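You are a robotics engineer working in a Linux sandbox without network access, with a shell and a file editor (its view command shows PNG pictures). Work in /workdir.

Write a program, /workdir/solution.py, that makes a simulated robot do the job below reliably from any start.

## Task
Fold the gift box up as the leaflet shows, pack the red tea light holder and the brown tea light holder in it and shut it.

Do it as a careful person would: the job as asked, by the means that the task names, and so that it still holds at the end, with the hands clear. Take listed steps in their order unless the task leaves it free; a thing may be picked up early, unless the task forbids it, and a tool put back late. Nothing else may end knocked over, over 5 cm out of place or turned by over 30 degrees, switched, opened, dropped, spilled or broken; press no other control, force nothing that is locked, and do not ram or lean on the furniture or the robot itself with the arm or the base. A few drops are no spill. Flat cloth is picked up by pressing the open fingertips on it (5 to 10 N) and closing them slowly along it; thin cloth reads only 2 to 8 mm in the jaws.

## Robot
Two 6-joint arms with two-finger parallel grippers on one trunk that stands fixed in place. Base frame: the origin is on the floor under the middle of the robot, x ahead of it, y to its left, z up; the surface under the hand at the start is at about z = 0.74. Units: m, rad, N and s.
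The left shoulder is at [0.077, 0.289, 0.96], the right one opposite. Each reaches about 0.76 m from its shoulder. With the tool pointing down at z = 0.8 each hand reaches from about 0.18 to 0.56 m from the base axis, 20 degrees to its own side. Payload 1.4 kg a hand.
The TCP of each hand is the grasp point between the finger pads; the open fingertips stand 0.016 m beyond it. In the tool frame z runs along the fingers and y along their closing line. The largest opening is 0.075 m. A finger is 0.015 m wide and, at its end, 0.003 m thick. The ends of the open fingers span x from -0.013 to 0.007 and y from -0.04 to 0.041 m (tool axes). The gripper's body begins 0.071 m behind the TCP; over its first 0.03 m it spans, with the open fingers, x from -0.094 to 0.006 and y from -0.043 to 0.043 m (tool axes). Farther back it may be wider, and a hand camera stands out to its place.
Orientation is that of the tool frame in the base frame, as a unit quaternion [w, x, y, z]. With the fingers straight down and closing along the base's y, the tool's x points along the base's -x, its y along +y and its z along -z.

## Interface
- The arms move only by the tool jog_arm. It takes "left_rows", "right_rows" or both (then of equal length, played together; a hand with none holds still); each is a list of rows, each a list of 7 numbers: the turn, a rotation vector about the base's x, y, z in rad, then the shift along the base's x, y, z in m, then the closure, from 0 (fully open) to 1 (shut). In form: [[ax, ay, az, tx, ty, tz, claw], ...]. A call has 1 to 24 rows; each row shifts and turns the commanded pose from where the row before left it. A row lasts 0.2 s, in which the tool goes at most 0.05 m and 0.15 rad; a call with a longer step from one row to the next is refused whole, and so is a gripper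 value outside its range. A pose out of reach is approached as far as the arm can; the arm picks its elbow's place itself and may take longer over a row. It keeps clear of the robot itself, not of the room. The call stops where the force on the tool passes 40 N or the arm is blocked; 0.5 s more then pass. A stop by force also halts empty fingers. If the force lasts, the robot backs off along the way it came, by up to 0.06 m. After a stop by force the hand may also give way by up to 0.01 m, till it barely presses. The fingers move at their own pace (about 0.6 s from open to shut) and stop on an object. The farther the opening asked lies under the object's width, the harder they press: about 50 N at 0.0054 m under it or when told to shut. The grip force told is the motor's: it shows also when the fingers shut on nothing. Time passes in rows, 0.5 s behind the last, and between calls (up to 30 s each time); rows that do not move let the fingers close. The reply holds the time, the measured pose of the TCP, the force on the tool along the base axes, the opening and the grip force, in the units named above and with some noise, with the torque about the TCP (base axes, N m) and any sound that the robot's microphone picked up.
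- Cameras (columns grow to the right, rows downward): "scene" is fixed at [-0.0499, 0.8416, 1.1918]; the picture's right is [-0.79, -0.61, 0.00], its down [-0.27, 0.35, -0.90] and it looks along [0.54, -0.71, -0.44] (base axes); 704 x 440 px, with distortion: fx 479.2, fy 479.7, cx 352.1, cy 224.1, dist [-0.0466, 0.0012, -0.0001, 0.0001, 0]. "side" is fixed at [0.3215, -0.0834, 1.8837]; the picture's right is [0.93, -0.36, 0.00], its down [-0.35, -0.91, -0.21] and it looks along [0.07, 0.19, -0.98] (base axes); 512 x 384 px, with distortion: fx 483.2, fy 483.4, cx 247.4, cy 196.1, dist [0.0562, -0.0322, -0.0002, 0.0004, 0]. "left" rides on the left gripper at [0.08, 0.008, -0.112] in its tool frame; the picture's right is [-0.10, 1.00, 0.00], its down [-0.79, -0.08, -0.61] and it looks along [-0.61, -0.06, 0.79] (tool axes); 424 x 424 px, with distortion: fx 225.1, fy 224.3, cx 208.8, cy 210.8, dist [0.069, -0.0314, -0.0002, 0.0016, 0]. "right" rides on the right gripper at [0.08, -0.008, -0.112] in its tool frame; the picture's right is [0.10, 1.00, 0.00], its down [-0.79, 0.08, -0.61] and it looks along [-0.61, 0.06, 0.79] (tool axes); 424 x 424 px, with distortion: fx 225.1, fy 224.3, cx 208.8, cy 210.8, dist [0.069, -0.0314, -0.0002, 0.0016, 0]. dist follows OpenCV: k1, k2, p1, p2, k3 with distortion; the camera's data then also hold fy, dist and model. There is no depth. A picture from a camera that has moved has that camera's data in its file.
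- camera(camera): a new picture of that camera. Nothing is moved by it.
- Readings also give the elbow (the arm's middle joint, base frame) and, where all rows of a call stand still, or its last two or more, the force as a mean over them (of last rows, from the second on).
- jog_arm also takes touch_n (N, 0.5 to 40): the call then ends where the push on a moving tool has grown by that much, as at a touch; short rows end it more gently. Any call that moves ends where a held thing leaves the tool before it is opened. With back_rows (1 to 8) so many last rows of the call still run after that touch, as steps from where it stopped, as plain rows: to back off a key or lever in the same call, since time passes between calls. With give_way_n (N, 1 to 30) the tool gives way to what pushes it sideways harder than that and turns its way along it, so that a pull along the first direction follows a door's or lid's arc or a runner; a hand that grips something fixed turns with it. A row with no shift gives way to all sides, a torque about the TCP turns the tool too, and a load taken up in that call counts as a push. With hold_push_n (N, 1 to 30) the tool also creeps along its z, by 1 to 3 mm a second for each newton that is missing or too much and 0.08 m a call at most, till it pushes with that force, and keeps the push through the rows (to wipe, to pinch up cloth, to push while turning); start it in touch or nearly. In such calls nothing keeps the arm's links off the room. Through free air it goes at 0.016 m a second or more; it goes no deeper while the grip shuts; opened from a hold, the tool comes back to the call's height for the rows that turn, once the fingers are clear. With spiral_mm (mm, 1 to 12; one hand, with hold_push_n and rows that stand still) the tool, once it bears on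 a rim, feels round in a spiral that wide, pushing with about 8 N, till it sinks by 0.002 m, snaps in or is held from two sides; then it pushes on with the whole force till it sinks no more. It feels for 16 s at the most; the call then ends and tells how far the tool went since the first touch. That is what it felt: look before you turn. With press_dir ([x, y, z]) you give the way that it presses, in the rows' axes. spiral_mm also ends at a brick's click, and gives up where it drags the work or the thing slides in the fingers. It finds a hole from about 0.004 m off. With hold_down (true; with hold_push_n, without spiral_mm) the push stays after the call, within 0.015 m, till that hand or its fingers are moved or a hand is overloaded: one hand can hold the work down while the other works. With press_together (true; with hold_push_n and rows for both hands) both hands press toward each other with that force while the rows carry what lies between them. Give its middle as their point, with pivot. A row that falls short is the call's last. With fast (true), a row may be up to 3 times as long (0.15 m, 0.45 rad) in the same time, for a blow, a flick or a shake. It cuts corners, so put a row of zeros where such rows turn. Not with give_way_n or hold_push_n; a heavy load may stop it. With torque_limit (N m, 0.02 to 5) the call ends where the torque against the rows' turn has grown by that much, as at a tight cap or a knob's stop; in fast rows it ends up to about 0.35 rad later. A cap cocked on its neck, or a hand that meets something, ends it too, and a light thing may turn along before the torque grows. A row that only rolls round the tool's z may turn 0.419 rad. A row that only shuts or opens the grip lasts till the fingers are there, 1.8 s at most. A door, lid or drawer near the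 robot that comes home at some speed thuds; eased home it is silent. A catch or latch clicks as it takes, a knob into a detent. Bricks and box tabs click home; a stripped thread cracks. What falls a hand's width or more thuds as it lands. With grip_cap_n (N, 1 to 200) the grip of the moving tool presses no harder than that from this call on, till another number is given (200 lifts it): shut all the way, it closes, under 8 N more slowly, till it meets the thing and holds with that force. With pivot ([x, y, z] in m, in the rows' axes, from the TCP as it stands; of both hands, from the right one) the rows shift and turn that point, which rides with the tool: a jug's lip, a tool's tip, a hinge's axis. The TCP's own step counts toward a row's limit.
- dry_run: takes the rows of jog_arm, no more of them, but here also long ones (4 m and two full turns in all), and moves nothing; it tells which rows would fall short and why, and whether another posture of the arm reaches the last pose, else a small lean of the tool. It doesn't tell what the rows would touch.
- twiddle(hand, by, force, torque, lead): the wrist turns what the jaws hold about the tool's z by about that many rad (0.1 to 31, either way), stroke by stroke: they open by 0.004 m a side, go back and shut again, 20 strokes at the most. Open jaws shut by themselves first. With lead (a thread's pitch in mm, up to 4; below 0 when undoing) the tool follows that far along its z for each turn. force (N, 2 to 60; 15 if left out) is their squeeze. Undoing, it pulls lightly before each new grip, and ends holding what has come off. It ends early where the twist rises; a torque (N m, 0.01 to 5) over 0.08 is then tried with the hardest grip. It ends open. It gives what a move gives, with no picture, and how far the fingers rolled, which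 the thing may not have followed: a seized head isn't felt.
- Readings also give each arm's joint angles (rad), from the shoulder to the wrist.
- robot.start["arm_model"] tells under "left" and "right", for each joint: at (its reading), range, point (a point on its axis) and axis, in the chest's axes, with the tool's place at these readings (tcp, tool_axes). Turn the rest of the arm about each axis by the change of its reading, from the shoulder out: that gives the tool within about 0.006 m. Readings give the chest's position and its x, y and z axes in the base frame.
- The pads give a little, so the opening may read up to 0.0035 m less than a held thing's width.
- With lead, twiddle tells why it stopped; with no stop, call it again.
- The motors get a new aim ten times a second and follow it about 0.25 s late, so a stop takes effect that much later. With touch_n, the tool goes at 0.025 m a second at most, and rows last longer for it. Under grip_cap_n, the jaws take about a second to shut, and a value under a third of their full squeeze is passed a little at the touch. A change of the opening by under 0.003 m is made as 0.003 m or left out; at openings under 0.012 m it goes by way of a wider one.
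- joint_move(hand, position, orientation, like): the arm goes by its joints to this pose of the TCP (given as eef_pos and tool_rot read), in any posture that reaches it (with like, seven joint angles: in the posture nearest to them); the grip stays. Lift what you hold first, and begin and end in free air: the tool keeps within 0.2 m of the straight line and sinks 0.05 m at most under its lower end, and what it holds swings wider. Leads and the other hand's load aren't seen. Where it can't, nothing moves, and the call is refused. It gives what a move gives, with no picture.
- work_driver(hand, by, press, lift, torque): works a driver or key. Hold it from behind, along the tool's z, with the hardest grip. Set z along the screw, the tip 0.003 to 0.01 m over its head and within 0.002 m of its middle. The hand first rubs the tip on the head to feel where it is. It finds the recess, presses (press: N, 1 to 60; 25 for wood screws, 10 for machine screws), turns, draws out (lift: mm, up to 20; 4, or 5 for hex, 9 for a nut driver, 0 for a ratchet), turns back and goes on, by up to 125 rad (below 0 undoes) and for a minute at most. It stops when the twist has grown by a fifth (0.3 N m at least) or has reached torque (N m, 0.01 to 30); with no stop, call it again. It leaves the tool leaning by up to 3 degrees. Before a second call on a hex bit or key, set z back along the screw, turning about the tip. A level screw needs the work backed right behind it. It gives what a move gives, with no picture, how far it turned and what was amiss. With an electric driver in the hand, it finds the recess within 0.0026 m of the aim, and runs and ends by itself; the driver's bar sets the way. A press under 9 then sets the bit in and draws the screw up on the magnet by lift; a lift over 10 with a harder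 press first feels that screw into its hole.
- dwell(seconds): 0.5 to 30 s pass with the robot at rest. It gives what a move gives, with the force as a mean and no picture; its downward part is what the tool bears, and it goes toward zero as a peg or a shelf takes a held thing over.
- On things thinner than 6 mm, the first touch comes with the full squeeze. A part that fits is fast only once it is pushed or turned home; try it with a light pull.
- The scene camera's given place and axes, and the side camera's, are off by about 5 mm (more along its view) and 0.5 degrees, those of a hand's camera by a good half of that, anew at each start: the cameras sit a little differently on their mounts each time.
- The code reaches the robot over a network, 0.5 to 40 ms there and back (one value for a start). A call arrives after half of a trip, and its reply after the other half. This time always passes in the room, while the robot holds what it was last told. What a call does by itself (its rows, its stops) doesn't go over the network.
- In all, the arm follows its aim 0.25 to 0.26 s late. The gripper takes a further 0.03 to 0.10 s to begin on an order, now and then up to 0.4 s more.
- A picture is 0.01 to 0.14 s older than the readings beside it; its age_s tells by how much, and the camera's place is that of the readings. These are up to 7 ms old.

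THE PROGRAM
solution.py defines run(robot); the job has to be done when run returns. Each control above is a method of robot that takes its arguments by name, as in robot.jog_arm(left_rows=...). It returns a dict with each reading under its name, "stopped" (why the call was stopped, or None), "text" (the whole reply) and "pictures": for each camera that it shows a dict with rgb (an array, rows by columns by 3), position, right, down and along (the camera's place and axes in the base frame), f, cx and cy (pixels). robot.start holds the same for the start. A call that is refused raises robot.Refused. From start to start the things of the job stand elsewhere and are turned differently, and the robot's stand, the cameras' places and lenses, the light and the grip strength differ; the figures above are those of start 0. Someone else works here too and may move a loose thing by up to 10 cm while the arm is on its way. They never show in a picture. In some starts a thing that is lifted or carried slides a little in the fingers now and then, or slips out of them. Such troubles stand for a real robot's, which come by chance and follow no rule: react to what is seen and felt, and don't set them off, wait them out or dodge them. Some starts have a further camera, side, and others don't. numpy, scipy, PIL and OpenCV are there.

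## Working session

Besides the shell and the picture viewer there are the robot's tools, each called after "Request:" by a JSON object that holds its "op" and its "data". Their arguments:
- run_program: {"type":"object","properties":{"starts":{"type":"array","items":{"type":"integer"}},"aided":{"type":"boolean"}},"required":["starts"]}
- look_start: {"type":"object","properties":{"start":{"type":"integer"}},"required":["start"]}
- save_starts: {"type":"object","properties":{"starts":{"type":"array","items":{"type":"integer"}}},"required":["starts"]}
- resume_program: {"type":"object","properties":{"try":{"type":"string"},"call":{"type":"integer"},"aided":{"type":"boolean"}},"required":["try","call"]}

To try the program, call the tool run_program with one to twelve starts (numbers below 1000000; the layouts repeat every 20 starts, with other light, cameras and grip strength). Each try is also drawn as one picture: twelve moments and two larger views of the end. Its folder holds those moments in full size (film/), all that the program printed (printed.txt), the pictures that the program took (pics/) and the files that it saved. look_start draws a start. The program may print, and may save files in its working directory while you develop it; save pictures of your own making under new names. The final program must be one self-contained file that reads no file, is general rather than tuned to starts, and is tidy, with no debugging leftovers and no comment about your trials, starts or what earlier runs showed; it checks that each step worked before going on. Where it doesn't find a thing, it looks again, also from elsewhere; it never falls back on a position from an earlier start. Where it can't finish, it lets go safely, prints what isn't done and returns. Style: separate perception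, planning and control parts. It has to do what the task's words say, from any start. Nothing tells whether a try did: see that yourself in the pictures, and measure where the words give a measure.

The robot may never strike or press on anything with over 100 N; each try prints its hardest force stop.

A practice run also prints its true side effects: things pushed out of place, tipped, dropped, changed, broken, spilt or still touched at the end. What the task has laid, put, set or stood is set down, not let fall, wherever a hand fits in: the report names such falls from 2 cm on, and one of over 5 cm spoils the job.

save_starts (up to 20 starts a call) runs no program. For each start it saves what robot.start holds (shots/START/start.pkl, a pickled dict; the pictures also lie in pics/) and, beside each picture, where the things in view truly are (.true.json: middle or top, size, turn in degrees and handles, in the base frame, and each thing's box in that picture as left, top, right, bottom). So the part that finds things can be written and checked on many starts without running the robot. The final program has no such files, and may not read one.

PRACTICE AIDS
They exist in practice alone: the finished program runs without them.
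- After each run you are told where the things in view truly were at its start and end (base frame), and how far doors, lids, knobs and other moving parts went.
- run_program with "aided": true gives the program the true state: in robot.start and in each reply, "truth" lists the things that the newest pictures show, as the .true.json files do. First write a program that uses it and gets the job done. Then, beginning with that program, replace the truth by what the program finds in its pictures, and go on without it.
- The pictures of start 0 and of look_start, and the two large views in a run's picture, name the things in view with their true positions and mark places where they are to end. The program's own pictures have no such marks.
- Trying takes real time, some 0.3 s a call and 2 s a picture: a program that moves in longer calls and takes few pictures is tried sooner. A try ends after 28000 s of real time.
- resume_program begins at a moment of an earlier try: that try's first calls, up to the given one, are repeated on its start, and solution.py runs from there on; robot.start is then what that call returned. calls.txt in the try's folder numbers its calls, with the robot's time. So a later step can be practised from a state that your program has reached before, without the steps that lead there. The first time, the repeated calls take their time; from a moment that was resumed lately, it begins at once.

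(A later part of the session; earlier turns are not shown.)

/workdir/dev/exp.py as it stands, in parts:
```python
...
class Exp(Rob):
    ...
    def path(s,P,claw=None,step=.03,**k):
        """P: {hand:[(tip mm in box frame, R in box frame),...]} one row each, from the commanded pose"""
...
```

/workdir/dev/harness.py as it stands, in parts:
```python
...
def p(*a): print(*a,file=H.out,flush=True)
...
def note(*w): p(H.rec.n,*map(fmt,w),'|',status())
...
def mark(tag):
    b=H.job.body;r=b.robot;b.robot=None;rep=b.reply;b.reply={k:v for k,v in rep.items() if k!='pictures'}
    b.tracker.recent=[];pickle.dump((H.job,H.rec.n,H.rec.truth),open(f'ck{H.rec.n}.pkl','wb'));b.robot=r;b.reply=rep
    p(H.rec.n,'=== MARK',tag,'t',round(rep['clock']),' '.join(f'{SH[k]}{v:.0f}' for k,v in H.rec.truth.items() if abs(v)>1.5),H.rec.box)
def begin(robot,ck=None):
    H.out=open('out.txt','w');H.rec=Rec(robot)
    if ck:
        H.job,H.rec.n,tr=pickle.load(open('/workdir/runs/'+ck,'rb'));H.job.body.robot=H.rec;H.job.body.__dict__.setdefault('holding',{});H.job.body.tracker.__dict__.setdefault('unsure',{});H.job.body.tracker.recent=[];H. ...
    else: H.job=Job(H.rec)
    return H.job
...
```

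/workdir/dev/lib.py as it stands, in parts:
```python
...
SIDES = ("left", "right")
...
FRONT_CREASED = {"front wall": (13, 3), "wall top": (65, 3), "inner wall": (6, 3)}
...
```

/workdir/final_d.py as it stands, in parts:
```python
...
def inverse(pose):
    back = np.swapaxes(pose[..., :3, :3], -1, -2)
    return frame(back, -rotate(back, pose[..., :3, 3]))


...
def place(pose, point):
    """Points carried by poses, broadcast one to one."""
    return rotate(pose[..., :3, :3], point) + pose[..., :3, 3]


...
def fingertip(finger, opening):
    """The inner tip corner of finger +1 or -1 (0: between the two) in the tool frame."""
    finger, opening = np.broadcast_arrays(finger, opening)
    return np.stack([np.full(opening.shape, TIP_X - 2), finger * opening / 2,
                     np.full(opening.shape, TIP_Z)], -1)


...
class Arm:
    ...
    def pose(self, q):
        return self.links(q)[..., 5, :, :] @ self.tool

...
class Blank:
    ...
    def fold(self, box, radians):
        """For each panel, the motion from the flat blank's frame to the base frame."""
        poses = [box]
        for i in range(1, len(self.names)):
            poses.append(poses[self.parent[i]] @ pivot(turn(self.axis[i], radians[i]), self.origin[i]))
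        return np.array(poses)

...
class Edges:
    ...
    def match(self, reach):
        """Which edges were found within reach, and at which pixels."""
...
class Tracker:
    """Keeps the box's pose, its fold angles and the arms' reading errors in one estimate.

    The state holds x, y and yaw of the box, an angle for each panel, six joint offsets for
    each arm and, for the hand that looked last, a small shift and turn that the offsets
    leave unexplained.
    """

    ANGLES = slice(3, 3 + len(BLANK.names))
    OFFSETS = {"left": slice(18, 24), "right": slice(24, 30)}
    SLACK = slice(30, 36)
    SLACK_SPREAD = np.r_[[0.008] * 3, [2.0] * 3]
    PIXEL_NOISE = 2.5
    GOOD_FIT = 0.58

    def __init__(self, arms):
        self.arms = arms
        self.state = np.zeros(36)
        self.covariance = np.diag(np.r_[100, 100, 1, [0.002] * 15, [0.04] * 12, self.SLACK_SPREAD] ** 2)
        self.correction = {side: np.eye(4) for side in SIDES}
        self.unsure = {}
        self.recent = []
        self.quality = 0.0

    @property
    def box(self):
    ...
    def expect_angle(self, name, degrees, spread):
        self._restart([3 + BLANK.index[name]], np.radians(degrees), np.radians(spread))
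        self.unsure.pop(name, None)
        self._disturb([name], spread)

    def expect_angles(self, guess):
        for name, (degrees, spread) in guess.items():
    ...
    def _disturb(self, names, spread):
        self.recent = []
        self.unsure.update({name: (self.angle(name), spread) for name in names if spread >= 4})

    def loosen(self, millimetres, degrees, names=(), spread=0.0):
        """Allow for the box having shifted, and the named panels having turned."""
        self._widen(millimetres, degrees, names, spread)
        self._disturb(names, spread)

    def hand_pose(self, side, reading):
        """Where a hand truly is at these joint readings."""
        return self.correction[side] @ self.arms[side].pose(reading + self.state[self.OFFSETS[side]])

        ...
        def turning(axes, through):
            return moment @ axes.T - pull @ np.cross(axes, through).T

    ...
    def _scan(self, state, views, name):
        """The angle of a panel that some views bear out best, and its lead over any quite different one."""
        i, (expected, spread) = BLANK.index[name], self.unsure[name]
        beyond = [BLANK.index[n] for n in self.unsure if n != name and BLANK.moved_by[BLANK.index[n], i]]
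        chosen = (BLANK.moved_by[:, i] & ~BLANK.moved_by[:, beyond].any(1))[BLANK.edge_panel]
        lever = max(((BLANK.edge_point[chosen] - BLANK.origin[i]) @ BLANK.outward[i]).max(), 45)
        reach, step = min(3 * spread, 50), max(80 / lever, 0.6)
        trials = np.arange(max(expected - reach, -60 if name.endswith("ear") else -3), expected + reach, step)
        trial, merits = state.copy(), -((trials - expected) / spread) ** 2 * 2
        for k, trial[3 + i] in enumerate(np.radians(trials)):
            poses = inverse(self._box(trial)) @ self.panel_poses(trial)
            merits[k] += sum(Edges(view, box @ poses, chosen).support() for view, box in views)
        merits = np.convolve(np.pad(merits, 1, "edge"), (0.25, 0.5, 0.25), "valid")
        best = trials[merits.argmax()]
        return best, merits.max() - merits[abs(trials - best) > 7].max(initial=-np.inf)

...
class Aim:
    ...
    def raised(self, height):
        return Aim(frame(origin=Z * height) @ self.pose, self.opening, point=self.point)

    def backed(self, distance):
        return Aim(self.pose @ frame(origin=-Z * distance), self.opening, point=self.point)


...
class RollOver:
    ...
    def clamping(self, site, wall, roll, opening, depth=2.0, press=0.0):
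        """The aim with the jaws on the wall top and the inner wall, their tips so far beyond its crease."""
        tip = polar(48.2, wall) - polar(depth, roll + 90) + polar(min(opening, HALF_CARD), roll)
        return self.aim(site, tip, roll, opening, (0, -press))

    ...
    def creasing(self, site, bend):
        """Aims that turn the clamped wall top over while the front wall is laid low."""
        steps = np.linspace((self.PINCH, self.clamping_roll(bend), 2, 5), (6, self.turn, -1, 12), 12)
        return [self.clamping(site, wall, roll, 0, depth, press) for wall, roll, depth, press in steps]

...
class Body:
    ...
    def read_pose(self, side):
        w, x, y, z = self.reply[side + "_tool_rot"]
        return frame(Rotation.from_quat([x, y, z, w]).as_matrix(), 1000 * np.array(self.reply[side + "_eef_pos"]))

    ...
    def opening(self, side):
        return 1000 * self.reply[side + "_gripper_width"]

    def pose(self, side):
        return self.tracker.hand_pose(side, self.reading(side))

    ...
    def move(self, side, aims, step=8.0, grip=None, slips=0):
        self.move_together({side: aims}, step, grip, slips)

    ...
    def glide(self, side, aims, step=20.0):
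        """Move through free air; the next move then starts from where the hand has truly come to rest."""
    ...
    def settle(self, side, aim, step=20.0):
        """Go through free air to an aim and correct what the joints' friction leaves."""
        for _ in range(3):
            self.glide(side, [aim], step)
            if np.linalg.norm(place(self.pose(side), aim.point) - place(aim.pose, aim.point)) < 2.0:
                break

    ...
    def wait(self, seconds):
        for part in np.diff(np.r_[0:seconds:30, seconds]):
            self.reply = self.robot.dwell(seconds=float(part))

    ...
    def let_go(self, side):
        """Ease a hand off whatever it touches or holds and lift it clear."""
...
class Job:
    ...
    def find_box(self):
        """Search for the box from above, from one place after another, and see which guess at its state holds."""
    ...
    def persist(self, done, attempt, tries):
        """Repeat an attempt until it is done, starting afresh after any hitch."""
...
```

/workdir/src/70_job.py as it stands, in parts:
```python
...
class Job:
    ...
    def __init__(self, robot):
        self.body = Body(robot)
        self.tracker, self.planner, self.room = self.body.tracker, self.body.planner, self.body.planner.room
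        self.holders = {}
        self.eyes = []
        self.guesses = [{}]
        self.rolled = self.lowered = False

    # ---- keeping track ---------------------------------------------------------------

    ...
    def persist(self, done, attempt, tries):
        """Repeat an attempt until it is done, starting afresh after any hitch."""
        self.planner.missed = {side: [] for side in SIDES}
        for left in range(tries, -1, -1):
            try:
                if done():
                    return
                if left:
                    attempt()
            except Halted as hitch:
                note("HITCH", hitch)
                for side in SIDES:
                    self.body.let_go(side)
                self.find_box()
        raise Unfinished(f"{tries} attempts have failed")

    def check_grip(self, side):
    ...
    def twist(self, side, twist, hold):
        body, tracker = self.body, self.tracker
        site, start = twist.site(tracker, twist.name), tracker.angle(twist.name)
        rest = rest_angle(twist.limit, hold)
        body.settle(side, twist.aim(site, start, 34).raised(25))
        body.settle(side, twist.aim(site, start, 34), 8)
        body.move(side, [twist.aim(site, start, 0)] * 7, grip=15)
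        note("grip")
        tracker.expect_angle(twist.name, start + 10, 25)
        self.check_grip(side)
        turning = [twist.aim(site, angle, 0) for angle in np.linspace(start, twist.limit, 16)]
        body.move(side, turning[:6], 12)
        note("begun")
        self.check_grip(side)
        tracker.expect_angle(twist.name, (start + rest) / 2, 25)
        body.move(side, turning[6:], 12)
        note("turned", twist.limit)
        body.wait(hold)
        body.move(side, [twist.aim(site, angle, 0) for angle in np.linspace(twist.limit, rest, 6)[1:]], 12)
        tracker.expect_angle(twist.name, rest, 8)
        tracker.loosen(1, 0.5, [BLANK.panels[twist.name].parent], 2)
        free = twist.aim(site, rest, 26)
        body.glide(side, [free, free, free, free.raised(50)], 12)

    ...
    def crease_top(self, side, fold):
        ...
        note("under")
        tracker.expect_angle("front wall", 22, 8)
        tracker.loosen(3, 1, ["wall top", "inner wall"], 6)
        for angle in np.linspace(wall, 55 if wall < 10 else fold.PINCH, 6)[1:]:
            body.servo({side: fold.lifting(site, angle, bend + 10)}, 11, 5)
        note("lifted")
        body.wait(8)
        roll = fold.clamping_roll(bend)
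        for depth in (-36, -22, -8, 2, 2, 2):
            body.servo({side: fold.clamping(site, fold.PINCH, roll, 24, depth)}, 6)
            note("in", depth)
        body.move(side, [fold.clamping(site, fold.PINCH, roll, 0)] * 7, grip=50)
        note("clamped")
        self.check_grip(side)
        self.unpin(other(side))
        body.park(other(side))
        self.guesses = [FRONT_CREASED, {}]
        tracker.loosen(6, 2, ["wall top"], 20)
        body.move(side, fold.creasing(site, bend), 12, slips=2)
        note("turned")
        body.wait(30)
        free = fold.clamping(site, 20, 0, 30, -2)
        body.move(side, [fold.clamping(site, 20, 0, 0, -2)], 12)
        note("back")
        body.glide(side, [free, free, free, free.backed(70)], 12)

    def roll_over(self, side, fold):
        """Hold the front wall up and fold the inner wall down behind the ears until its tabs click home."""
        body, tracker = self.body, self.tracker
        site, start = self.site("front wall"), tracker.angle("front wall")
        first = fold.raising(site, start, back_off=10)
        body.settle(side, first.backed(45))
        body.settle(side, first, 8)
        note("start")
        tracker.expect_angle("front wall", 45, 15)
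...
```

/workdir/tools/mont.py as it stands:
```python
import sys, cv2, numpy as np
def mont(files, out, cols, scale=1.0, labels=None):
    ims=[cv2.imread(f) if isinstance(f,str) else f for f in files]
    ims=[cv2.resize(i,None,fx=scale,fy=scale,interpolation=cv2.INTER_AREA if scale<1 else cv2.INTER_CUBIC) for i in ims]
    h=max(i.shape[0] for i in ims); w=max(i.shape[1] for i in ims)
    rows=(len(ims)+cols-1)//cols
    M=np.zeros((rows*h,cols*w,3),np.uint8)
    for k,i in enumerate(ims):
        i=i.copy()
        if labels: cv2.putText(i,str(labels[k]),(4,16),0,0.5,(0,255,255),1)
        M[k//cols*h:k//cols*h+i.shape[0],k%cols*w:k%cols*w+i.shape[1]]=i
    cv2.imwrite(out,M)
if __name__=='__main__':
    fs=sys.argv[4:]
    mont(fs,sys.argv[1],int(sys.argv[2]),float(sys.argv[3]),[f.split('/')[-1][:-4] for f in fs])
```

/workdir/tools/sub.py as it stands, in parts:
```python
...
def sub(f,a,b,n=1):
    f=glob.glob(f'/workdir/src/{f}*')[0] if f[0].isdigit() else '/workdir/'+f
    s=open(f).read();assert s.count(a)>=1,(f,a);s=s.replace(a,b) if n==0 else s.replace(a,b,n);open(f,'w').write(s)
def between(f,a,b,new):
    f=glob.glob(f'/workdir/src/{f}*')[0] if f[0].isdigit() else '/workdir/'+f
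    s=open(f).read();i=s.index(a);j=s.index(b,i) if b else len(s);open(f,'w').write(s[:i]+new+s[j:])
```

```bash
cd /workdir && python3 - <<'E'
import cv2
a=cv2.imread('runs/115_start160/peek_right.png');b=cv2.imread('runs/115_start160/peek_left.png')
import numpy as np
cv2.imwrite('view/m.png',np.hstack([cv2.resize(a[60:300,90:330],None,fx=3,fy=3,interpolation=cv2.INTER_CUBIC),cv2.resize(b[0:240,0:240],None,fx=3,fy=3,interpolation=cv2.INTER_CUBIC)]))
E
grep -h "clamped\|turned |\|back |" runs/1[01]*_start*/out.txt | cut -c1-140 | awk '{print}' | head -75
```

```text
489 clamped | r [ -23.6 -116.9   25.5] F[-1 -3  1] f3 w3 g60 | R87 RB83 RF83 F34 T13 I3 L86 LB83 LF83
493 turned | r [ -24.7 -125.2    9.4] F[  1   0 -13] f17 w2 g60 | R88 RB83 RF91 F7 T114 I2 L86 LB83 LF83
495 back | r [ -27.3 -124.3   14.9] F[0 0 2] f5 w2 g60 | R90 RB83? RF83 F14 T73 I4 L86 LB83 LF83
599 clamped | r [ -13.6 -119.    24.8] F[-1 -1  0] f3 w2 g52 | T16 F32 RF82 RB83 R86 LB82 L85 LF82
603 turned | r [ -15.7 -123.8    5.5] F[  1  -1 -11] f18 w2 g52 | I12 T116 RF82 RB83 R86 LB82 L85 LF82
605 back | r [ -18.  -126.7   12. ] F[0 0 3] f3 w2 g52 | I5 T77 F9 RF82 RB83 R86 LB82 L85 LF82
483 clamped | r [ -13.1 -118.3   24.9] F[ 0 -1 -1] f2 w3 g56 | RB83 R86 RF83 LB82 F34 L85 LF82 T14
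487 turned | r [ -14.2 -124.7    7.3] F[  2   0 -11] f16 w2 g55 | RB83 R86 RF84 LB82 F4 L85 LF82 T110 I14
489 back | r [ -14.4 -126.1   14.2] F[0 0 1] f5 w2 g53 | RB83? R87 RF83 LB82 F12 L85 LF82 T74 I5
474 clamped | r [   0.  -117.6   26.9] F[ 0 -1  1] f3 w2 g52 | RB83 LB83 R86 L86 F36 T13 RF83 LF83
478 turned | r [  -1.  -125.6    6.5] F[  1   0 -11] f17 w2 g52 | RB83 LB83 R86 L86 F4 T114 RF83 LF83 I12
480 back | r [  -0.8 -125.9   14.1] F[0 0 0] f7 w2 g53 | RB83 LB83 R86 L86 F12 T74 RF83 LF83 I5
582 clamped | r [ -12.2 -117.3   26.8] F[ 0 -1  0] f2 w3 g52 | RB83 R86 LB83 L86 F35 RF83 T14 LF83
586 turned | r [ -13.5 -123.9    7.6] F[  1  -1 -12] f15 w2 g52 | RB83 R86 LB83 L86 F2 RF83 T114 I14 LF83
588 back | r [ -14.3 -126.    14.5] F[0 0 1] f5 w2 g52 | RB83 R86 LB83 L86 F11 RF82 T75 I6 LF83
332 clamped | r [ -24.8 -116.2   27.8] F[ 1 -1  0] f2 w2 g50 | L84 LB88 R86 LF83 F37 RB88 T10 I2 RF83
336 turned | r [ -26.2 -128.2    7.7] F[  1   0 -12] f12 w2 g50 | L84 LB88 R86 LF83 F4 RB88 T102 I13 RF83
338 back | r [ -26.5 -126.    14.9] F[0 0 1] f5 w2 g50 | L84 LB88 R87 LF83 F13 RB88 T73 I6 RF80
514 clamped | r [ -23.5 -116.8   26.1] F[ 0 -1 -1] f3 w2 g59 | T19 LF83 F35 L85 R87 LB88 RB88 RF83
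518 turned | r [ -26.4 -122.4   18. ] F[  1  -3 -16] f17 w2 g59 | I6 T111 LF83 F13 L85 R91 LB88 RB88 RF98
520 back | r [ -24.6 -124.3   14.7] F[0 0 1] f4 w2 g59 | I5 T74 LF83 F13 L85 R91 LB88 RB88? RF83
412 clamped | r [ -25.7 -118.9   25.3] F[ 0 -1  0] f3 w2 g56 | L86 LB88 R87 RB88 F35 T13 LF83 I3 RF83
416 turned | r [ -27.3 -126.6   15.1] F[  0  -1 -13] f17 w2 g56 | L86 LB88 R89 RB88 F14 T109 LF83 I6 RF94
418 back | r [ -27.1 -127.4   17.2] F[0 0 0] f4 w2 g56 | L86 LB88 R90 RB88? F15 T70 LF83 I6 RF83
366 clamped | r [ -23.7 -120.9   24. ] F[0 0 0] f2 w3 g60 | LB88 L86 RB88 R86 I8 T12 RF83 F30 LF83
370 turned | r [ -25.  -126.9   18.3] F[  0  -2 -15] f19 w3 g60 | LB88 L86 RB88? R88 I24 T97 RF83 F13 LF83
372 back | r [ -27.1 -124.9   17.4] F[0 0 0] f3 w2 g60 | LB88? L86 RB88? R88 I7 T69 RF80 F16 LF83
464 clamped | r [ -12.8 -120.3   23.2] F[ 0 -1  1] f1 w2 g59 | F30 R86 T18 L86 RF83 RB88 LF83 LB88
468 turned | r [ -14.1 -123.6    7.2] F[  2  -1 -12] f14 w2 g60 | F6 R86 T113 L86 RF83 I10 RB88 LF83 LB88
470 back | r [ -15.6 -125.3   16.2] F[ 0  1 -1] f5 w2 g60 | F14 R86 T74 L86 RF80 I4 RB88? LF83 LB88
481 clamped | r [ -25.9 -117.4   26.4] F[ 0 -2  0] f3 w2 g58 | F35 L86 T10 LF83 I5 R86 RF83 LB88 RB88
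485 turned | r [ -27.2 -126.8   14.4] F[  0  -1 -14] f16 w2 g58 | F10 L86 T113 LF84 I6 R88 RF88 LB88? RB88?
487 back | r [ -27.7 -125.1   16.7] F[0 0 1] f7 w2 g58 | F15 L86 T70 LF83 I6 R88 RF81 LB88? RB88?
553 clamped | r [ -10.8 -117.    26.2] F[ 0 -1  1] f4 w2 g52 | L86 LB88 F35 LF82 R85 RB88 T12 RF81
557 turned | r [ -11.5 -126.4    4.4] F[  1  -1 -13] f15 w2 g51 | L86 LB88 LF82 R85 RB88 T117 I6 RF81
559 back | r [ -12.  -126.2   14.1] F[ 0  0 -1] f8 w2 g52 | L86 LB88 F12 LF82 R85 RB88 T74 I5 RF81
629 clamped | r [ -13.7 -116.    28.4] F[ 1 -1 -1] f4 w2 g53 | RB88 R86 I2 T9 LB88 F37 L86 LF83 RF83
633 turned | r [ -14.8 -125.7   10. ] F[  2  -1 -12] f19 w3 g53 | RB88 R86 I23 T106 LB88 F2 L86 LF83 RF83
635 back | r [ -11.6 -127.2   15.3] F[0 0 0] f5 w2 g53 | RB88 R86 I7 T73 LB88 F11 L86 LF83 RF82
571 clamped | r [ -25.4 -117.7   26.3] F[ 0 -1  0] f4 w3 g52 | I4 T11 F35 RF83 RB88 R86 LB88 L86 LF83
575 turned | r [ -26.  -123.7   12. ] F[  0  -1 -14] f18 w2 g52 | I6 T110 F8 RF91 RB88 R88 LB88 L86 LF83
577 back | r [ -25.9 -126.3   15.7] F[0 0 0] f5 w2 g52 | I7 T72 F14 RF83 RB88 R89 LB88 L86 LF83
487 clamped | r [  -0.2 -117.    27.2] F[ 0 -2  1] f2 w2 g51 | R86 L85 F35 RB88 LB88 T14 RF83 LF83
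491 turned | r [  -2.8 -122.8    7.9] F[  2   0 -12] f15 w2 g51 | R86 L85 F3 RB88 LB88 T113 RF83 LF83 I13
493 back | r [  -1.9 -125.4   15.4] F[0 0 1] f6 w2 g51 | R86 L85 F11 RB88 LB88 T76 RF83 LF83 I4
443 clamped | r [ -12.9 -119.3   24. ] F[ 0 -2  1] f1 w2 g56 | RB88 R86 LB88 L86 F30 RF83 T17 I2 LF83
447 turned | r [ -15.6 -125.7    8.3] F[  2  -1 -11] f17 w2 g56 | RB88 R86 LB88 L86 RF83 T108 I14 LF83
449 back | r [ -15.1 -126.6   14.6] F[0 0 1] f3 w2 g56 | RB88 R86 LB88 L86 F11 RF83 T75 I6 LF83
462 clamped | r [ -13.9 -116.7   25.9] F[ 0 -1 -1] f6 w3 g51 | L87 LB88 F37 LF82 R86 T10 RB88 I2 RF83
466 turned | r [ -14.  -124.3    4.6] F[  2  -1 -11] f19 w3 g51 | L87 LB88 LF82 R86 T109 RB88 I19 RF82
468 back | r [ -14.1 -124.3   10.5] F[0 0 0] f5 w2 g51 | L87 LB88 F9 LF82 R86 T73 RB88 I9 RF82
351 clamped | r [ -10.9 -116.3   27.6] F[ 0 -1 -1] f3 w2 g50 | L85 LB88 LF83 F38 T9 R86 I3 RB88 RF83
355 turned | r [ -13.7 -129.1    3.8] F[  1   0 -11] f14 w2 g50 | L85 LB88 LF83 T104 R86 I13 RB88 RF83
357 back | r [ -12.8 -128.6   13.4] F[0 0 1] f5 w2 g50 | L85 LB88 LF83 F11 T73 R86 I8 RB88 RF83
356 clamped | r [ -11.2 -116.9   28.1] F[ 0 -2  1] f3 w2 g50 | LB88 L85 LF83 RB88 R86 F37 I2 T10 RF83
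360 turned | r [ -12.5 -128.1    3.9] F[ 1  1 -9] f16 w2 g50 | LB88 L85 LF83 RB88 R86 I5 T118 RF83
362 back | r [ -14.7 -128.1   15.6] F[0 0 0] f4 w2 g50 | LB88 L85 LF83 RB88 R86 F12 I7 T72 RF82
492 clamped | r [ -26.8 -119.3   22.8] F[ 0 -1  1] f3 w2 g59 | R86 RB88 I3 F29 T17 RF83 LF83 L85 LB88
496 turned | r [ -28.  -123.7   16.5] F[  1  -2 -14] f18 w3 g59 | R88 RB88 I16 F11 T103 RF86 LF84 L84 LB88
498 back | r [ -27.4 -126.1   15.1] F[0 0 2] f5 w2 g58 | R89 RB88? I6 F13 T72 RF82 LF83 L84 LB88
```

View /workdir/view/m.png

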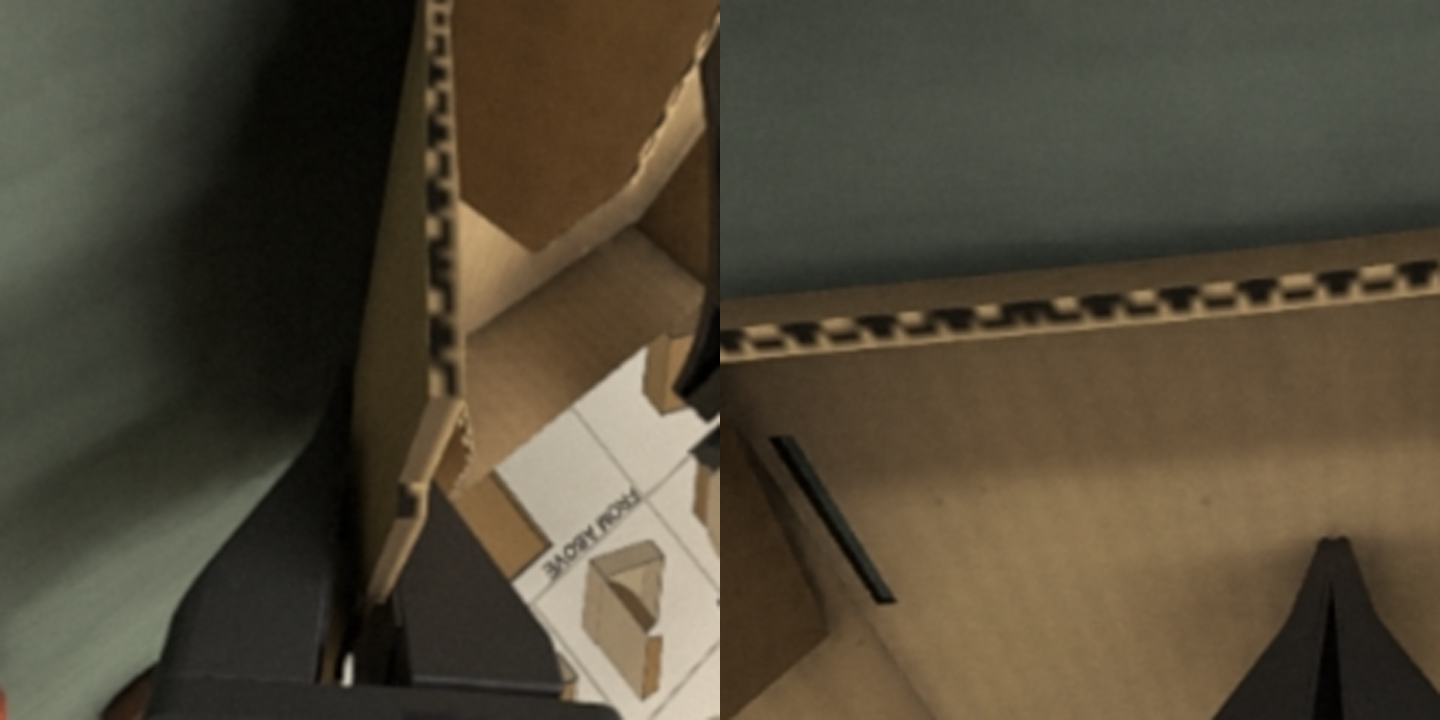

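```bash
cd /workdir && cat > dev/graft.py <<'E'
import sys;sys.path.insert(0,'/workdir/dev')
from harness import *
def graft(robot,ck):
    j=begin(robot,ck);b=j.body;b.reply=robot.start;b.command={s:b.read_pose(s) for s in SIDES};b.holding={}
    b.wanted_opening={s:b.opening(s) for s in SIDES}
    return j
E
cat > solution.py <<'E'
import sys;sys.path.insert(0,'/workdir/dev')
from graft import *
@guarded
def run(robot):
    j=graft(robot,'114_start160/ck324.pkl');T=j.tracker
    T.expect_angle("front wall", 22, 8);T.loosen(3, 1, ["wall top", "inner wall"], 6)
    j.guesses=[FRONT_CREASED,{}];T.loosen(6,2,["wall top"],20)
    j.find_box()
    try: j.persist(j.front_locked,j.make_front,3)
    except Unfinished as e: p(e)
    mark('R')
E
grep -h "clamped" -A2 runs/09[5-9]_start*/out.txt runs/1[01]*_start*/out.txt | grep -v "^--" | python3 -c "
import sys,re
rows=[];cur=None
def ang(l,k):
    m=re.search(r' '+k+r'(-?\d+)',l.split('|')[2]);return int(m.group(1)) if m else 0
for l in sys.stdin:
    if 'clamped' in l:
        v=[float(x) for x in re.search(r'\[([^\]]*)\]',l).group(1).split()];cur=[v[1],v[2],ang(l,'F'),ang(l,'T'),ang(l,'I')];rows.append(cur)
    elif 'turned' in l and cur is not None:
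        v=[float(x) for x in re.search(r'\[([^\]]*)\]',l).group(1).split()];cur+=['|',v[1],v[2],ang(l,'F'),ang(l,'T'),ang(l,'I')]
    elif 'back' in l and cur is not None: cur+=['|',ang(l,'T'),ang(l,'I')]
rows.sort(key=lambda r:r[3]+r[4])
print(len(rows))
for r in rows[:14]+rows[-14:]: print(*r)
"
```

```text
72
-116.0 28.4 37 9 2 | -125.7 10.0 2 106 23 | 73 7
-116.5 26.8 35 12 0 | -116.4 25.7 34 26 2 | -123.9 12.9 15 72 0
-117.2 27.5 36 12 0 | -114.9 29.0 37 22 0 | -115.4 28.5 37 42 0
-118.0 27.1 35 12 0 | -124.5 7.2 0 120 9 | 76 6
-116.8 27.4 36 10 2 | -125.8 3.4 0 111 5 | 73 6
-116.2 27.8 37 10 2 | -128.2 7.7 4 102 13 | 73 6
-117.0 26.2 35 12 0 | -126.4 4.4 0 117 6 | 74 5
-116.7 25.9 37 10 2 | -124.3 4.6 0 109 19 | 73 9
-116.3 27.6 38 9 3 | -129.1 3.8 0 104 13 | 73 8
-116.9 28.1 37 10 2 | -128.1 3.9 0 118 5 | 72 7
-118.0 26.5 36 13 0 | -114.9 26.9 35 26 0 | -120.9 18.0 21 65 0
-116.7 27.3 35 11 2 | -123.4 11.5 4 117 9 | 75 7
-117.5 26.8 35 11 2 | -126.1 8.4 3 117 8 | 72 7
-117.6 26.9 36 13 0 | -125.6 6.5 4 114 12 | 74 5
-119.3 22.8 29 17 3 | -123.7 16.5 11 103 16 | 72 6
-119.9 22.4 29 19 2 | -123.3 7.1 0 116 5 | 78 5
-119.7 23.5 29 16 5 | -125.1 17.0 14 93 19 | 72 6
-119.3 24.1 29 17 4 | -125.0 17.6 13 101 17 | 69 7
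-120.9 24.0 29 16 5 | -123.7 20.2 17 92 22 | 72 6
-118.7 24.4 31 21 3 | -124.3 16.8 12 104 14 | 73 6
-117.9 24.8 31 20 5 | -120.9 18.7 21 43 4 | -123.7 11.8 12 72 4
-121.5 23.8 30 20 6 | -122.5 21.1 26 36 5 | -126.0 14.5 17 61 8
-123.1 21.7 2 43 5
-120.3 22.6 4 44 5
-121.8 21.0 2 44 5
-120.9 22.1 3 44 5
-120.6 21.2 2 44 5
-121.9 22.5 3 44 5
```

Request:
{"op": "resume_program", "data": {"try": "113_start160", "call": 365, "aided": true}}

```text
start 160: the program ran to its end; ended at 1198 s after 47 calls; force stops 0; side effects: none; picture: runs/116_start160/film.png
truly, at the start (base frame, m): gift box middle [0.386, 0.145, 0.741], turned 23.0 degrees; tea light holder middle [0.436, -0.12, 0.749], turned 142.0 degrees; gift box inside top [0.385, 0.147, 0.743], turned 23.0 degrees; tea light holder middle [0.593, -0.068, 0.749], turned -109.0 degrees; gift box left side middle [0.284, 0.101, 0.741], turned to 0.0 degrees (shut 90.0, open 0.0); gift box left back ear middle [0.243, 0.198, 0.741], turned to 0.0 degrees (shut 90.0, open 0.0); gift box back wall middle [0.344, 0.242, 0.741], turned to -0.0 degrees (shut 90.0, open 0.0); gift box left front ear middle [0.326, 0.003, 0.741], turned to -0.0 degrees (shut 90.0, open 0.0); gift box front wall middle [0.427, 0.048, 0.741], turned to -0.0 degrees (shut 90.0, open 0.0); mill collar middle [0.355, -0.338, 0.748], turned -90.0 degrees; gift box wall top middle [0.438, 0.023, 0.741], turned to -0.0 degrees (shut 90.0, open 0.0); gift box right side middle [0.487, 0.189, 0.741], turned to 0.0 degrees (shut 90.0, open 0.0); gift box inner wall middle [0.449, -0.002, 0.741], turned to 0.0 degrees (shut 90.0, open 0.0); gift box left lid wing middle [0.211, 0.298, 0.741], turned to 0.0 degrees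 (shut 90.0, open 0.0); gift box lid middle [0.304, 0.335, 0.741], turned to -0.0 degrees (shut 90.0, open 0.0); gift box right back ear middle [0.445, 0.285, 0.741], turned to 0.0 degrees (shut 90.0, open 0.0)
truly, at the end (base frame, m): gift box middle [0.36, 0.127, 0.741], turned 0.0 degrees; tea light holder middle [0.436, -0.12, 0.749], turned 142.0 degrees; gift box inside top [0.36, 0.129, 0.743], turned 0.0 degrees; tea light holder middle [0.593, -0.068, 0.749], turned -109.0 degrees; gift box inner wall middle [0.36, 0.006, 0.808], turned to 8.7 degrees (shut 90.0, open 0.0); gift box wall top middle [0.36, 0.015, 0.783], turned to 12.2 degrees (shut 90.0, open 0.0); gift box front wall middle [0.36, 0.031, 0.761], turned to 52.0 degrees (shut 90.0, open 0.0); gift box left front ear middle [0.299, 0.045, 0.769], turned to 82.7 degrees (shut 90.0, open 0.0); gift box right front ear middle [0.42, 0.046, 0.768], turned to 83.2 degrees (shut 90.0, open 0.0); gift box left side middle [0.27, 0.127, 0.766], turned to 83.4 degrees (shut 90.0, open 0.0); gift box right side middle [0.448, 0.128, 0.766], turned to 84.6 degrees (shut 90.0, open 0.0); gift box left back ear middle [0.297, 0.207, 0.768], turned to 87.5 degrees (shut 90.0, open 0.0); gift box right back ear middle [0.421, 0.207, 0.768], turned to 88.2 degrees (shut 90.0, open 0.0); maple band middle [0.325, -0.243, 0.746], turned -90.0 degrees; mill head middle [0.435, -0.243, 0.759], turned -90.0 degrees; gift box back wall middle [0.36, 0.233, 0.742], turned to 0.1 degrees (shut 90.0, open 0.0)
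truly, parts that move: gift box left side turns from 90 (shut) to 0 (open) degrees: 0 at the start, 0 to 85.3 on the way, 83.4 at the end; gift box left back ear turns from 90 (shut) to 0 (open) degrees: 0 at the start, 0 to 87.6 on the way, 87.5 at the end; gift box back wall turns from 90 (shut) to 0 (open) degrees: -0 at the start, -0 to 0.1 on the way, 0.1 at the end; gift box left front ear turns from 90 (shut) to 0 (open) degrees: -0 at the start, -0 to 97.2 on the way, 82.7 at the end; gift box front wall turns from 90 (shut) to 0 (open) degrees: -0 at the start, -0 to 91.1 on the way, 52 at the end; gift box wall top turns from 90 (shut) to 0 (open) degrees: -0 at the start, -0 to 25.4 on the way, 12.2 at the end; gift box right side turns from 90 (shut) to 0 (open) degrees: 0 at the start, 0 to 86.6 on the way, 84.6 at the end; gift box inner wall turns from 90 (shut) to 0 (open) degrees: 0 at the start, -0.3 to 8.8 on the way, 8.7 at the end
```

```bash
cd /workdir && cut -c1-200 runs/116_start160/out.txt; R=runs/116_start160; python3 tools/mont.py view/m.png 3 0.5 $(ls $R/look*.jpg | head -6)
```

```text
326   look l q0.84/0.99 j[-17   0   0] F=13(52) T=65(12) LF=81~(83) err [-15   0   0]
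326   look l q0.92/0.99 j[-17   0   0] F=43~(52) T=23~(12) I=8~(9) LF=81(83) err [-15   1   0]
326 plan right 0.6 RollOver(flip=-1, pitch=-24, along=-1, roll=-42, turn=34) [-31.   20.    1.5] | l [-31.2  53.1 235.1] F[0 0 0] f2 w74 g0 | L83 LB88 LF83 F52 T12 R85 I9 RB88 RF83
329   look l q0.80/0.98 j[0 0 0] F=27~(52) T=55~(12) I=-3~(9) err [-15   1   0]
335   look r q0.36/0.81 j[0 0 0] F=27~(52) T=55~(12) I=-3~(9) err [-15   1   0]
335 HITCH the box was not recognised | r [   0.6 -134.1  147.3] F[0 0 0] f5 w30 g0 | L83 LB88 LF83 F52 T12 R85 I9 RB88 RF83
342   look l q0.73/0.97 j[ 0  0 -1] F=41~(52) T=3~(12) I=-3~(9) err [-15   1   0]
342 plan right 0.6 RollOver(flip=-1, pitch=-24, along=-1, roll=-42, turn=34) [-31.   20.    1.5] | l [-15.8  50.9 230.9] F[0 0 0] f2 w75 g0 | L83 LB88 LF83 F52 T12 R85 I9 RB88 RF83
344   look l q0.69/0.96 j[0 0 1] F=26~(52) T=2~(12) I=0~(9) err [-15   1   0]
350   look r q0.30/0.43 j[0 0 0] F=26~(52) T=2~(12) I=0~(9) err [-15   1   0]
350 HITCH the box was not recognised | r [  -1.8 -146.1  121.9] F[0 0 0] f1 w30 g0 | L83 LB88 LF83 F52 T12 R85 I9 RB88 RF83
357   look l q0.74/0.97 j[-1  1 -1] F=35~(52) T=0~(12) I=7~(9) err [-14   1   0]
357 plan right 0.6 RollOver(flip=-1, pitch=-24, along=-1, roll=-42, turn=34) [-31.   20.    1.5] | l [-14.9  52.9 232.6] F[0 0 0] f7 w75 g0 | L83 LB88 LF83 F52 T12 R85 I9 RB88 RF83
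359   look l q0.71/0.97 j[1 0 1] F=28~(52) T=56~(12) I=-3~(9) err [-14   0   0]
364   look r q0.29/0.77 j[0 0 0] F=28~(52) T=56~(12) I=-3~(9) err [-14   0   0]
364 HITCH the box was not recognised | r [  -2.1 -151.5  117.8] F[0 0 0] f4 w30 g0 | L83 LB88 LF83 F52 T12 R85 I9 RB88 RF83
371   look l q0.75/0.97 j[ 0 -1 -1] F=43~(52) T=3~(12) I=-1~(9) err [-14   1   0]
3 attempts have failed
371 === MARK R t 1198 L83 LB88 LF83 F52 T12 R85 I9 RB88 RF83 (360, 127, 0, 0.0, 0)
wall 47 MB 183 clock 1197.9 n 371
```

View /workdir/view/m.png

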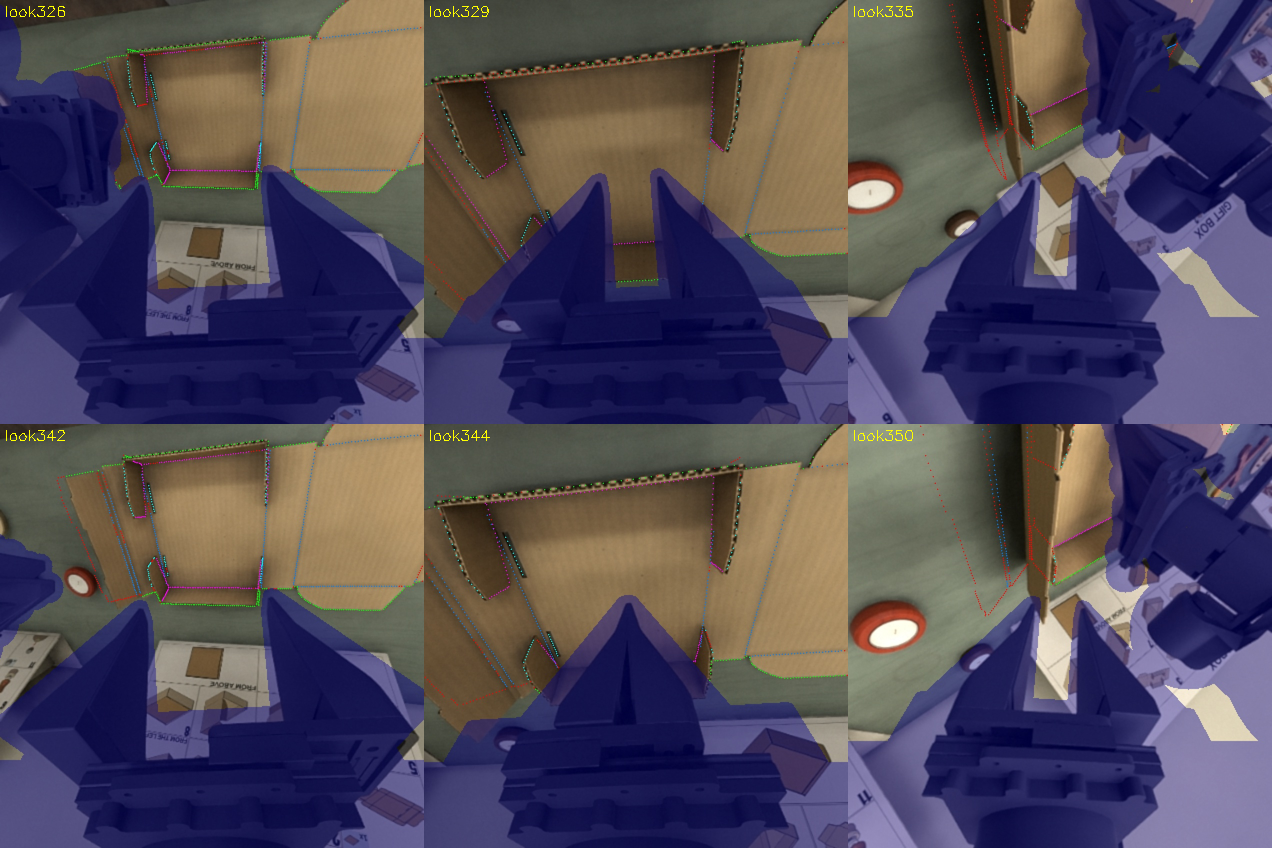

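```bash
cd /workdir; python3 - <<'E'
import glob,re,numpy as np
S=[];errs=[]
for f in sorted(glob.glob('runs/09[5-9]_start*/out.txt')+glob.glob('runs/1[01]*_start*/out.txt')):
    L=open(f).read().split('\n');cur=None;last=None
    for l in L:
        if 'MARK S2' in l:
            S+=[(int((re.findall(r' '+k+r'(-?\d+)',l) or [0])[0])) for k in('LF','RF','LB','RB')]
        m=re.search(r"plan .*Twist\(name='(\w+) (\w+) ear'",l)
        if m: cur={'near':'L','far':'R'}[m.group(1)]+m.group(2)[0].upper()
        if ' look ' in l: last=l
        if cur and re.match(r'\d+ grip \|',l):
            m=re.search(r' '+cur+r'=(-?\d+)(~?)\((-?\d+)(\??)\)',last)
            errs.append((int(m.group(1))-int(m.group(3)) if m else 0,f.split('/')[1],cur,m.group(0) if m else '',re.findall(r' ([LR]\d+)',l)));cur=None
S=np.array(S);print(len(S),np.percentile(S,[0,2,10,50,90,98,100]))
e=np.array([x[0] for x in errs]);print(len(e),np.percentile(e,[0,1,5,50,95,99,100]))
for x in errs:
    if abs(x[0])>7: print(x)
E
grep -n "class Twist" -A52 src/50_planning.py; grep -n "def inspection_plan" -A42 src/50_planning.py
```

```text
276 [-34.  -27.  -22.  -13.   -8.   -5.5   0. ]
357 [-4.    0.    0.    0.    0.   27.88 38.  ]
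(27, '095_start41', 'LB', ' LB=15(-12)', ['R89', 'L89'])
(10, '097_start91', 'LF', ' LF=11(1)', ['L90', 'R88'])
(13, '097_start91', 'LF', ' LF=59(46)', ['L93', 'R87'])
(14, '097_start91', 'LF', ' LF=59(45)', ['L87', 'R86'])
(22, '097_start99', 'LF', ' LF=23~(1)', ['L138', 'R85'])
(37, '097_start99', 'LF', ' LF=37~(0)', ['L78', 'R85'])
(38, '097_start99', 'LF', ' LF=38~(0)', ['L78', 'R85'])
(23, '097_start99', 'LF', ' LF=23~(0)', ['L67', 'R85'])
(23, '097_start99', 'LF', ' LF=23~(0)', ['L67', 'R85'])
(26, '099_start61', 'LB', ' LB=15(-11)', ['R88', 'L89'])
(29, '112_start141', 'LB', ' LB=19(-10)', ['L69', 'R89'])
(26, '112_start141', 'LB', ' LB=19(-7)', ['L69', 'R89'])
(25, '114_start161', 'LB', ' LB=14(-11)', ['L40', 'R89'])
(30, '114_start181', 'LB', ' LB=20(-10)', ['R89', 'L69'])
322:class Twist:
323-    """The jaws take an ear by its top edge and turn it round its crease, up to `limit`, holding its side upright."""
324-
325-    name: str
326-    flip: int
327-    pitch: float
328-    limit: float
329-
330-    DEPTH = 14.0
331-    HALF_HEIGHT = 21.5
332-
333-    @staticmethod
334-    def site(tracker, name):
335-        return BLANK.crease_frame(posed(tracker, **{BLANK.panels[name].parent: 89}), name)
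336-
337-    def aim(self, site, angle, opening):
338-        up, along = Y * np.sign(site[2, 1]), self.flip * rotate(spin(-Y, angle), X)
339-        rotation = np.c_[along, np.cross(-up, along), -up] @ spin(Y, self.pitch)
340-        tip = along * self.flip * (34 + 6 * self.flip) + up * (self.HALF_HEIGHT - self.DEPTH)
341-        return Aim(frame(rotation, tip - rotate(rotation, Z * TIP_Z)), opening, point=Z * TIP_Z).moved(site)
342-
343-
344-def twist_options(planner, name, goal):
345-    site, start, options = Twist.site(planner.tracker, name), planner.tracker.angle(name), []
346-    limits = [goal] + [limit for limit in (105, 75) if start + 60 < limit < goal]
347-    for flip, pitch, limit in product((1, -1), (0, -12, 12, -24, 24), limits):
348-        twist = Twist(name, flip, pitch, limit)
349-        first = twist.aim(site, start, 34)
350-        aims = [first.raised(45), first] + [twist.aim(site, a, 0) for a in np.linspace(start, limit, 6)[1:]]
351-        options.append(Option(twist, aims, abs(pitch) / 100 + 0.2 * (limit < goal) + 0.1 * (limit < 100 < goal)))
352-    return planner.rate_card_room(options, [name, BLANK.panels[name].parent])
353-
354-
355-@dataclass
356-class RollOver:
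357-    """Two passes of one hand that make the double front wall.  Points are in the frame of its crease.
358-
359-    In the first, the outer finger goes under the inner wall and lifts the front wall by it.  The jaws
360-    then clamp the wall top and the inner wall together, so that only the outer of their two creases
361-    is broken; the inner one keeps its spring, which later drives the tabs into their slots.  In the
362-    second pass the outer finger holds the front wall up while the inner one folds the inner wall
363-    down, and both squeeze.
364-    """
365-
366-    flip: int
367-    pitch: float
368-    along: float
369-    roll: float
370-    turn: float = 0.0
371-
372-    READY = 50.0
373-    PINCH = 28.0
374-    LOW = 4.0
759:def inspection_plan(planner, names, lenses, hands, tried):
760-    """The view that tells most about the named panels, near to where the hands are and unlike those tried."""
761-    tracker, poses, best = planner.tracker, planner.tracker.panel_poses(), Plan()
762-    chosen = np.isin(BLANK.edge_panel, [BLANK.index[name] for name in names])
763-    target = (2 * place(poses[BLANK.edge_panel], BLANK.edge_point)[chosen].mean(0) + poses[0, :3, 3]) / 3
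764-    options = [option for option in viewing_options(target, (270, 330), (0, 18, 32))
765-               if option.aims[0].pose[2, 3] > TABLE + 105]
766-    options = planner.rate_card_room(options, spare=2)
767-    places = np.array([option.aims[0].pose for option in options])
768-    eyes = place(places, CAMERA)
769-    alike = sum(np.maximum(1 - np.linalg.norm(eyes - eye, axis=1) / 160, 0) for eye in tried)
770-    for side in SIDES:
771-        effort = np.linalg.norm(carry(places - hands[side], [(0, 0, 0), (200, 0, 0)]), axis=-1).sum(1) / 1500
772-        merits = planner.merits(side, options) + [option.cost * 0.8 for option in options] - effort - 3 * alike
773-        for k in np.argsort(-merits)[:60:3]:
774-            if merits[k] - 0.4 > best.merit:
775-                view = lenses[side]
776-                view.reading = tracker.joints_for(side, places[k])[1]
777-                merit = merits[k] - 0.7 * tracker.doubt_after(view, names)
778-                best = max(best, Plan(merit, side, options[k]), key=lambda plan: plan.merit)
779-    return best
```

```bash
cd /workdir && PYTHONPATH=tools python3 - <<'E'
from sub import *
sub('30',"""    each arm and, for the hand that looked last, a small shift and turn that the offsets
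    leave unexplained.
""","""    each arm and, for the hand that looked last, a small shift and turn that the offsets
    leave unexplained.  An ear that no hand has turned yet can only stand straight or outwards.
""")
sub('30',"""        self.unsure = {}
        self.recent = []
        self.quality = 0.0
""","""        self.unsure = {}
        self.ceilings = {name: 3.0 for name in BLANK.names if name.endswith("ear")}
        self.recent = []
        self.quality = 0.0
""")
sub('30',"""        self.unsure.pop(name, None)
        self._disturb([name], spread)
""","""        self.unsure.pop(name, None)
        self.ceilings.pop(name, None)
        self._disturb([name], spread)
""")
sub('30',"""    def hand_pose(self, side, reading):
""","""    def doubt_more(self):
        \"\"\"Search more widely from now on for the panels whose angles are still unsure.\"\"\"
        self.unsure = {name: (expected, 1.5 * spread) for name, (expected, spread) in self.unsure.items()}

    def hand_pose(self, side, reading):
""")
sub('30',"""        trials = np.arange(max(expected - reach, -60 if name.endswith("ear") else -3), expected + reach, step)
""","""        lowest, highest = -60 if name.endswith("ear") else -3, self.ceilings.get(name, np.inf)
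        trials = np.arange(max(min(expected, highest) - reach, lowest), min(expected + reach, highest), step)
""")
sub('50',"""    HALF_HEIGHT = 21.5
""","""    HALF_HEIGHT = 21.5
    WIDE = 48.0
""")
sub('50',"first = twist.aim(site, start, 34)","first = twist.aim(site, start, twist.WIDE)")
sub('70',"""        body.settle(side, twist.aim(site, start, 34).raised(25))
        body.settle(side, twist.aim(site, start, 34), 8)
        body.move(side, [twist.aim(site, start, 0)] * 7, grip=15)
""","""        body.settle(side, twist.aim(site, start, twist.WIDE).raised(25))
        body.settle(side, twist.aim(site, start, twist.WIDE), 8)
        body.move(side, [twist.aim(site, start, 0)] * 8, grip=15)
""")
sub('70',"""                    self.body.let_go(side)
                self.find_box()
""","""                    self.body.let_go(side)
                self.tracker.doubt_more()
                self.find_box()
""")
sub('70',"""        self.rolled = self.lowered = False
""","""        self.rolled = self.lowered = False
        self.bite = 2.0
""")
sub('70',"""        for depth in (-36, -22, -8, 2, 2, 2):
""","""        for depth in (-36, -22, -8, self.bite, self.bite, self.bite):
""")
sub('70',"""fold.clamping(site, fold.PINCH, roll, 0)] * 7, grip=50)""","""fold.clamping(site, fold.PINCH, roll, 0, self.bite)] * 7, grip=50)""")
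between('70',"""        self.guesses = [FRONT_CREASED, {}]
""","""    def roll_over(""","""        self.guesses, turning, wall = [FRONT_CREASED, {}], fold.creasing(site, bend), fold.PINCH
        tracker.loosen(6, 2, ["wall top"], 20)
        body.move(side, turning[:5], 12, slips=2)
        note("part")
        if place(inverse(site) @ body.pose(side), fingertip(0, 0.0))[2] < 36:
            body.move(side, turning[5:], 12, slips=2)
            note("turned")
            body.wait(30)
            wall, roll = 20, 0
        else:       # the jaws hold the front wall as well, and merely stand it up
            self.bite -= 2
        free = fold.clamping(site, wall, roll, 30, -2)
        body.move(side, [fold.clamping(site, wall, roll, 0, -2)], 12)
        note("back")
        body.glide(side, [free, free, free, free.backed(70)], 12)

""")
E
cat tools/sub.py; grep -n -A42 "def crease_top" src/70_job.py | tail -26
```

```text
import glob
def sub(f,a,b,n=1):
    f=glob.glob(f'/workdir/src/{f}*')[0] if f[0].isdigit() else '/workdir/'+f
    s=open(f).read();assert s.count(a)>=1,(f,a);s=s.replace(a,b) if n==0 else s.replace(a,b,n);open(f,'w').write(s)
def between(f,a,b,new):
    f=glob.glob(f'/workdir/src/{f}*')[0] if f[0].isdigit() else '/workdir/'+f
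    s=open(f).read();i=s.index(a);j=s.index(b,i) if b else len(s);open(f,'w').write(s[:i]+new+s[j:])
367-        roll = fold.clamping_roll(bend)
368-        for depth in (-36, -22, -8, self.bite, self.bite, self.bite):
369-            body.servo({side: fold.clamping(site, fold.PINCH, roll, 24, depth)}, 6)
370-            note("in", depth)
371-        body.move(side, [fold.clamping(site, fold.PINCH, roll, 0, self.bite)] * 7, grip=50)
372-        note("clamped")
373-        self.check_grip(side)
374-        self.unpin(other(side))
375-        body.park(other(side))
376-        self.guesses, turning, wall = [FRONT_CREASED, {}], fold.creasing(site, bend), fold.PINCH
377-        tracker.loosen(6, 2, ["wall top"], 20)
378-        body.move(side, turning[:5], 12, slips=2)
379-        note("part")
380-        if place(inverse(site) @ body.pose(side), fingertip(0, 0.0))[2] < 36:
381-            body.move(side, turning[5:], 12, slips=2)
382-            note("turned")
383-            body.wait(30)
384-            wall, roll = 20, 0
385-        else:       # the jaws hold the front wall as well, and merely stand it up
386-            self.bite -= 2
387-        free = fold.clamping(site, wall, roll, 30, -2)
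388-        body.move(side, [fold.clamping(site, wall, roll, 0, -2)], 12)
389-        note("back")
390-        body.glide(side, [free, free, free, free.backed(70)], 12)
391-
392-    def roll_over(self, side, fold):
```

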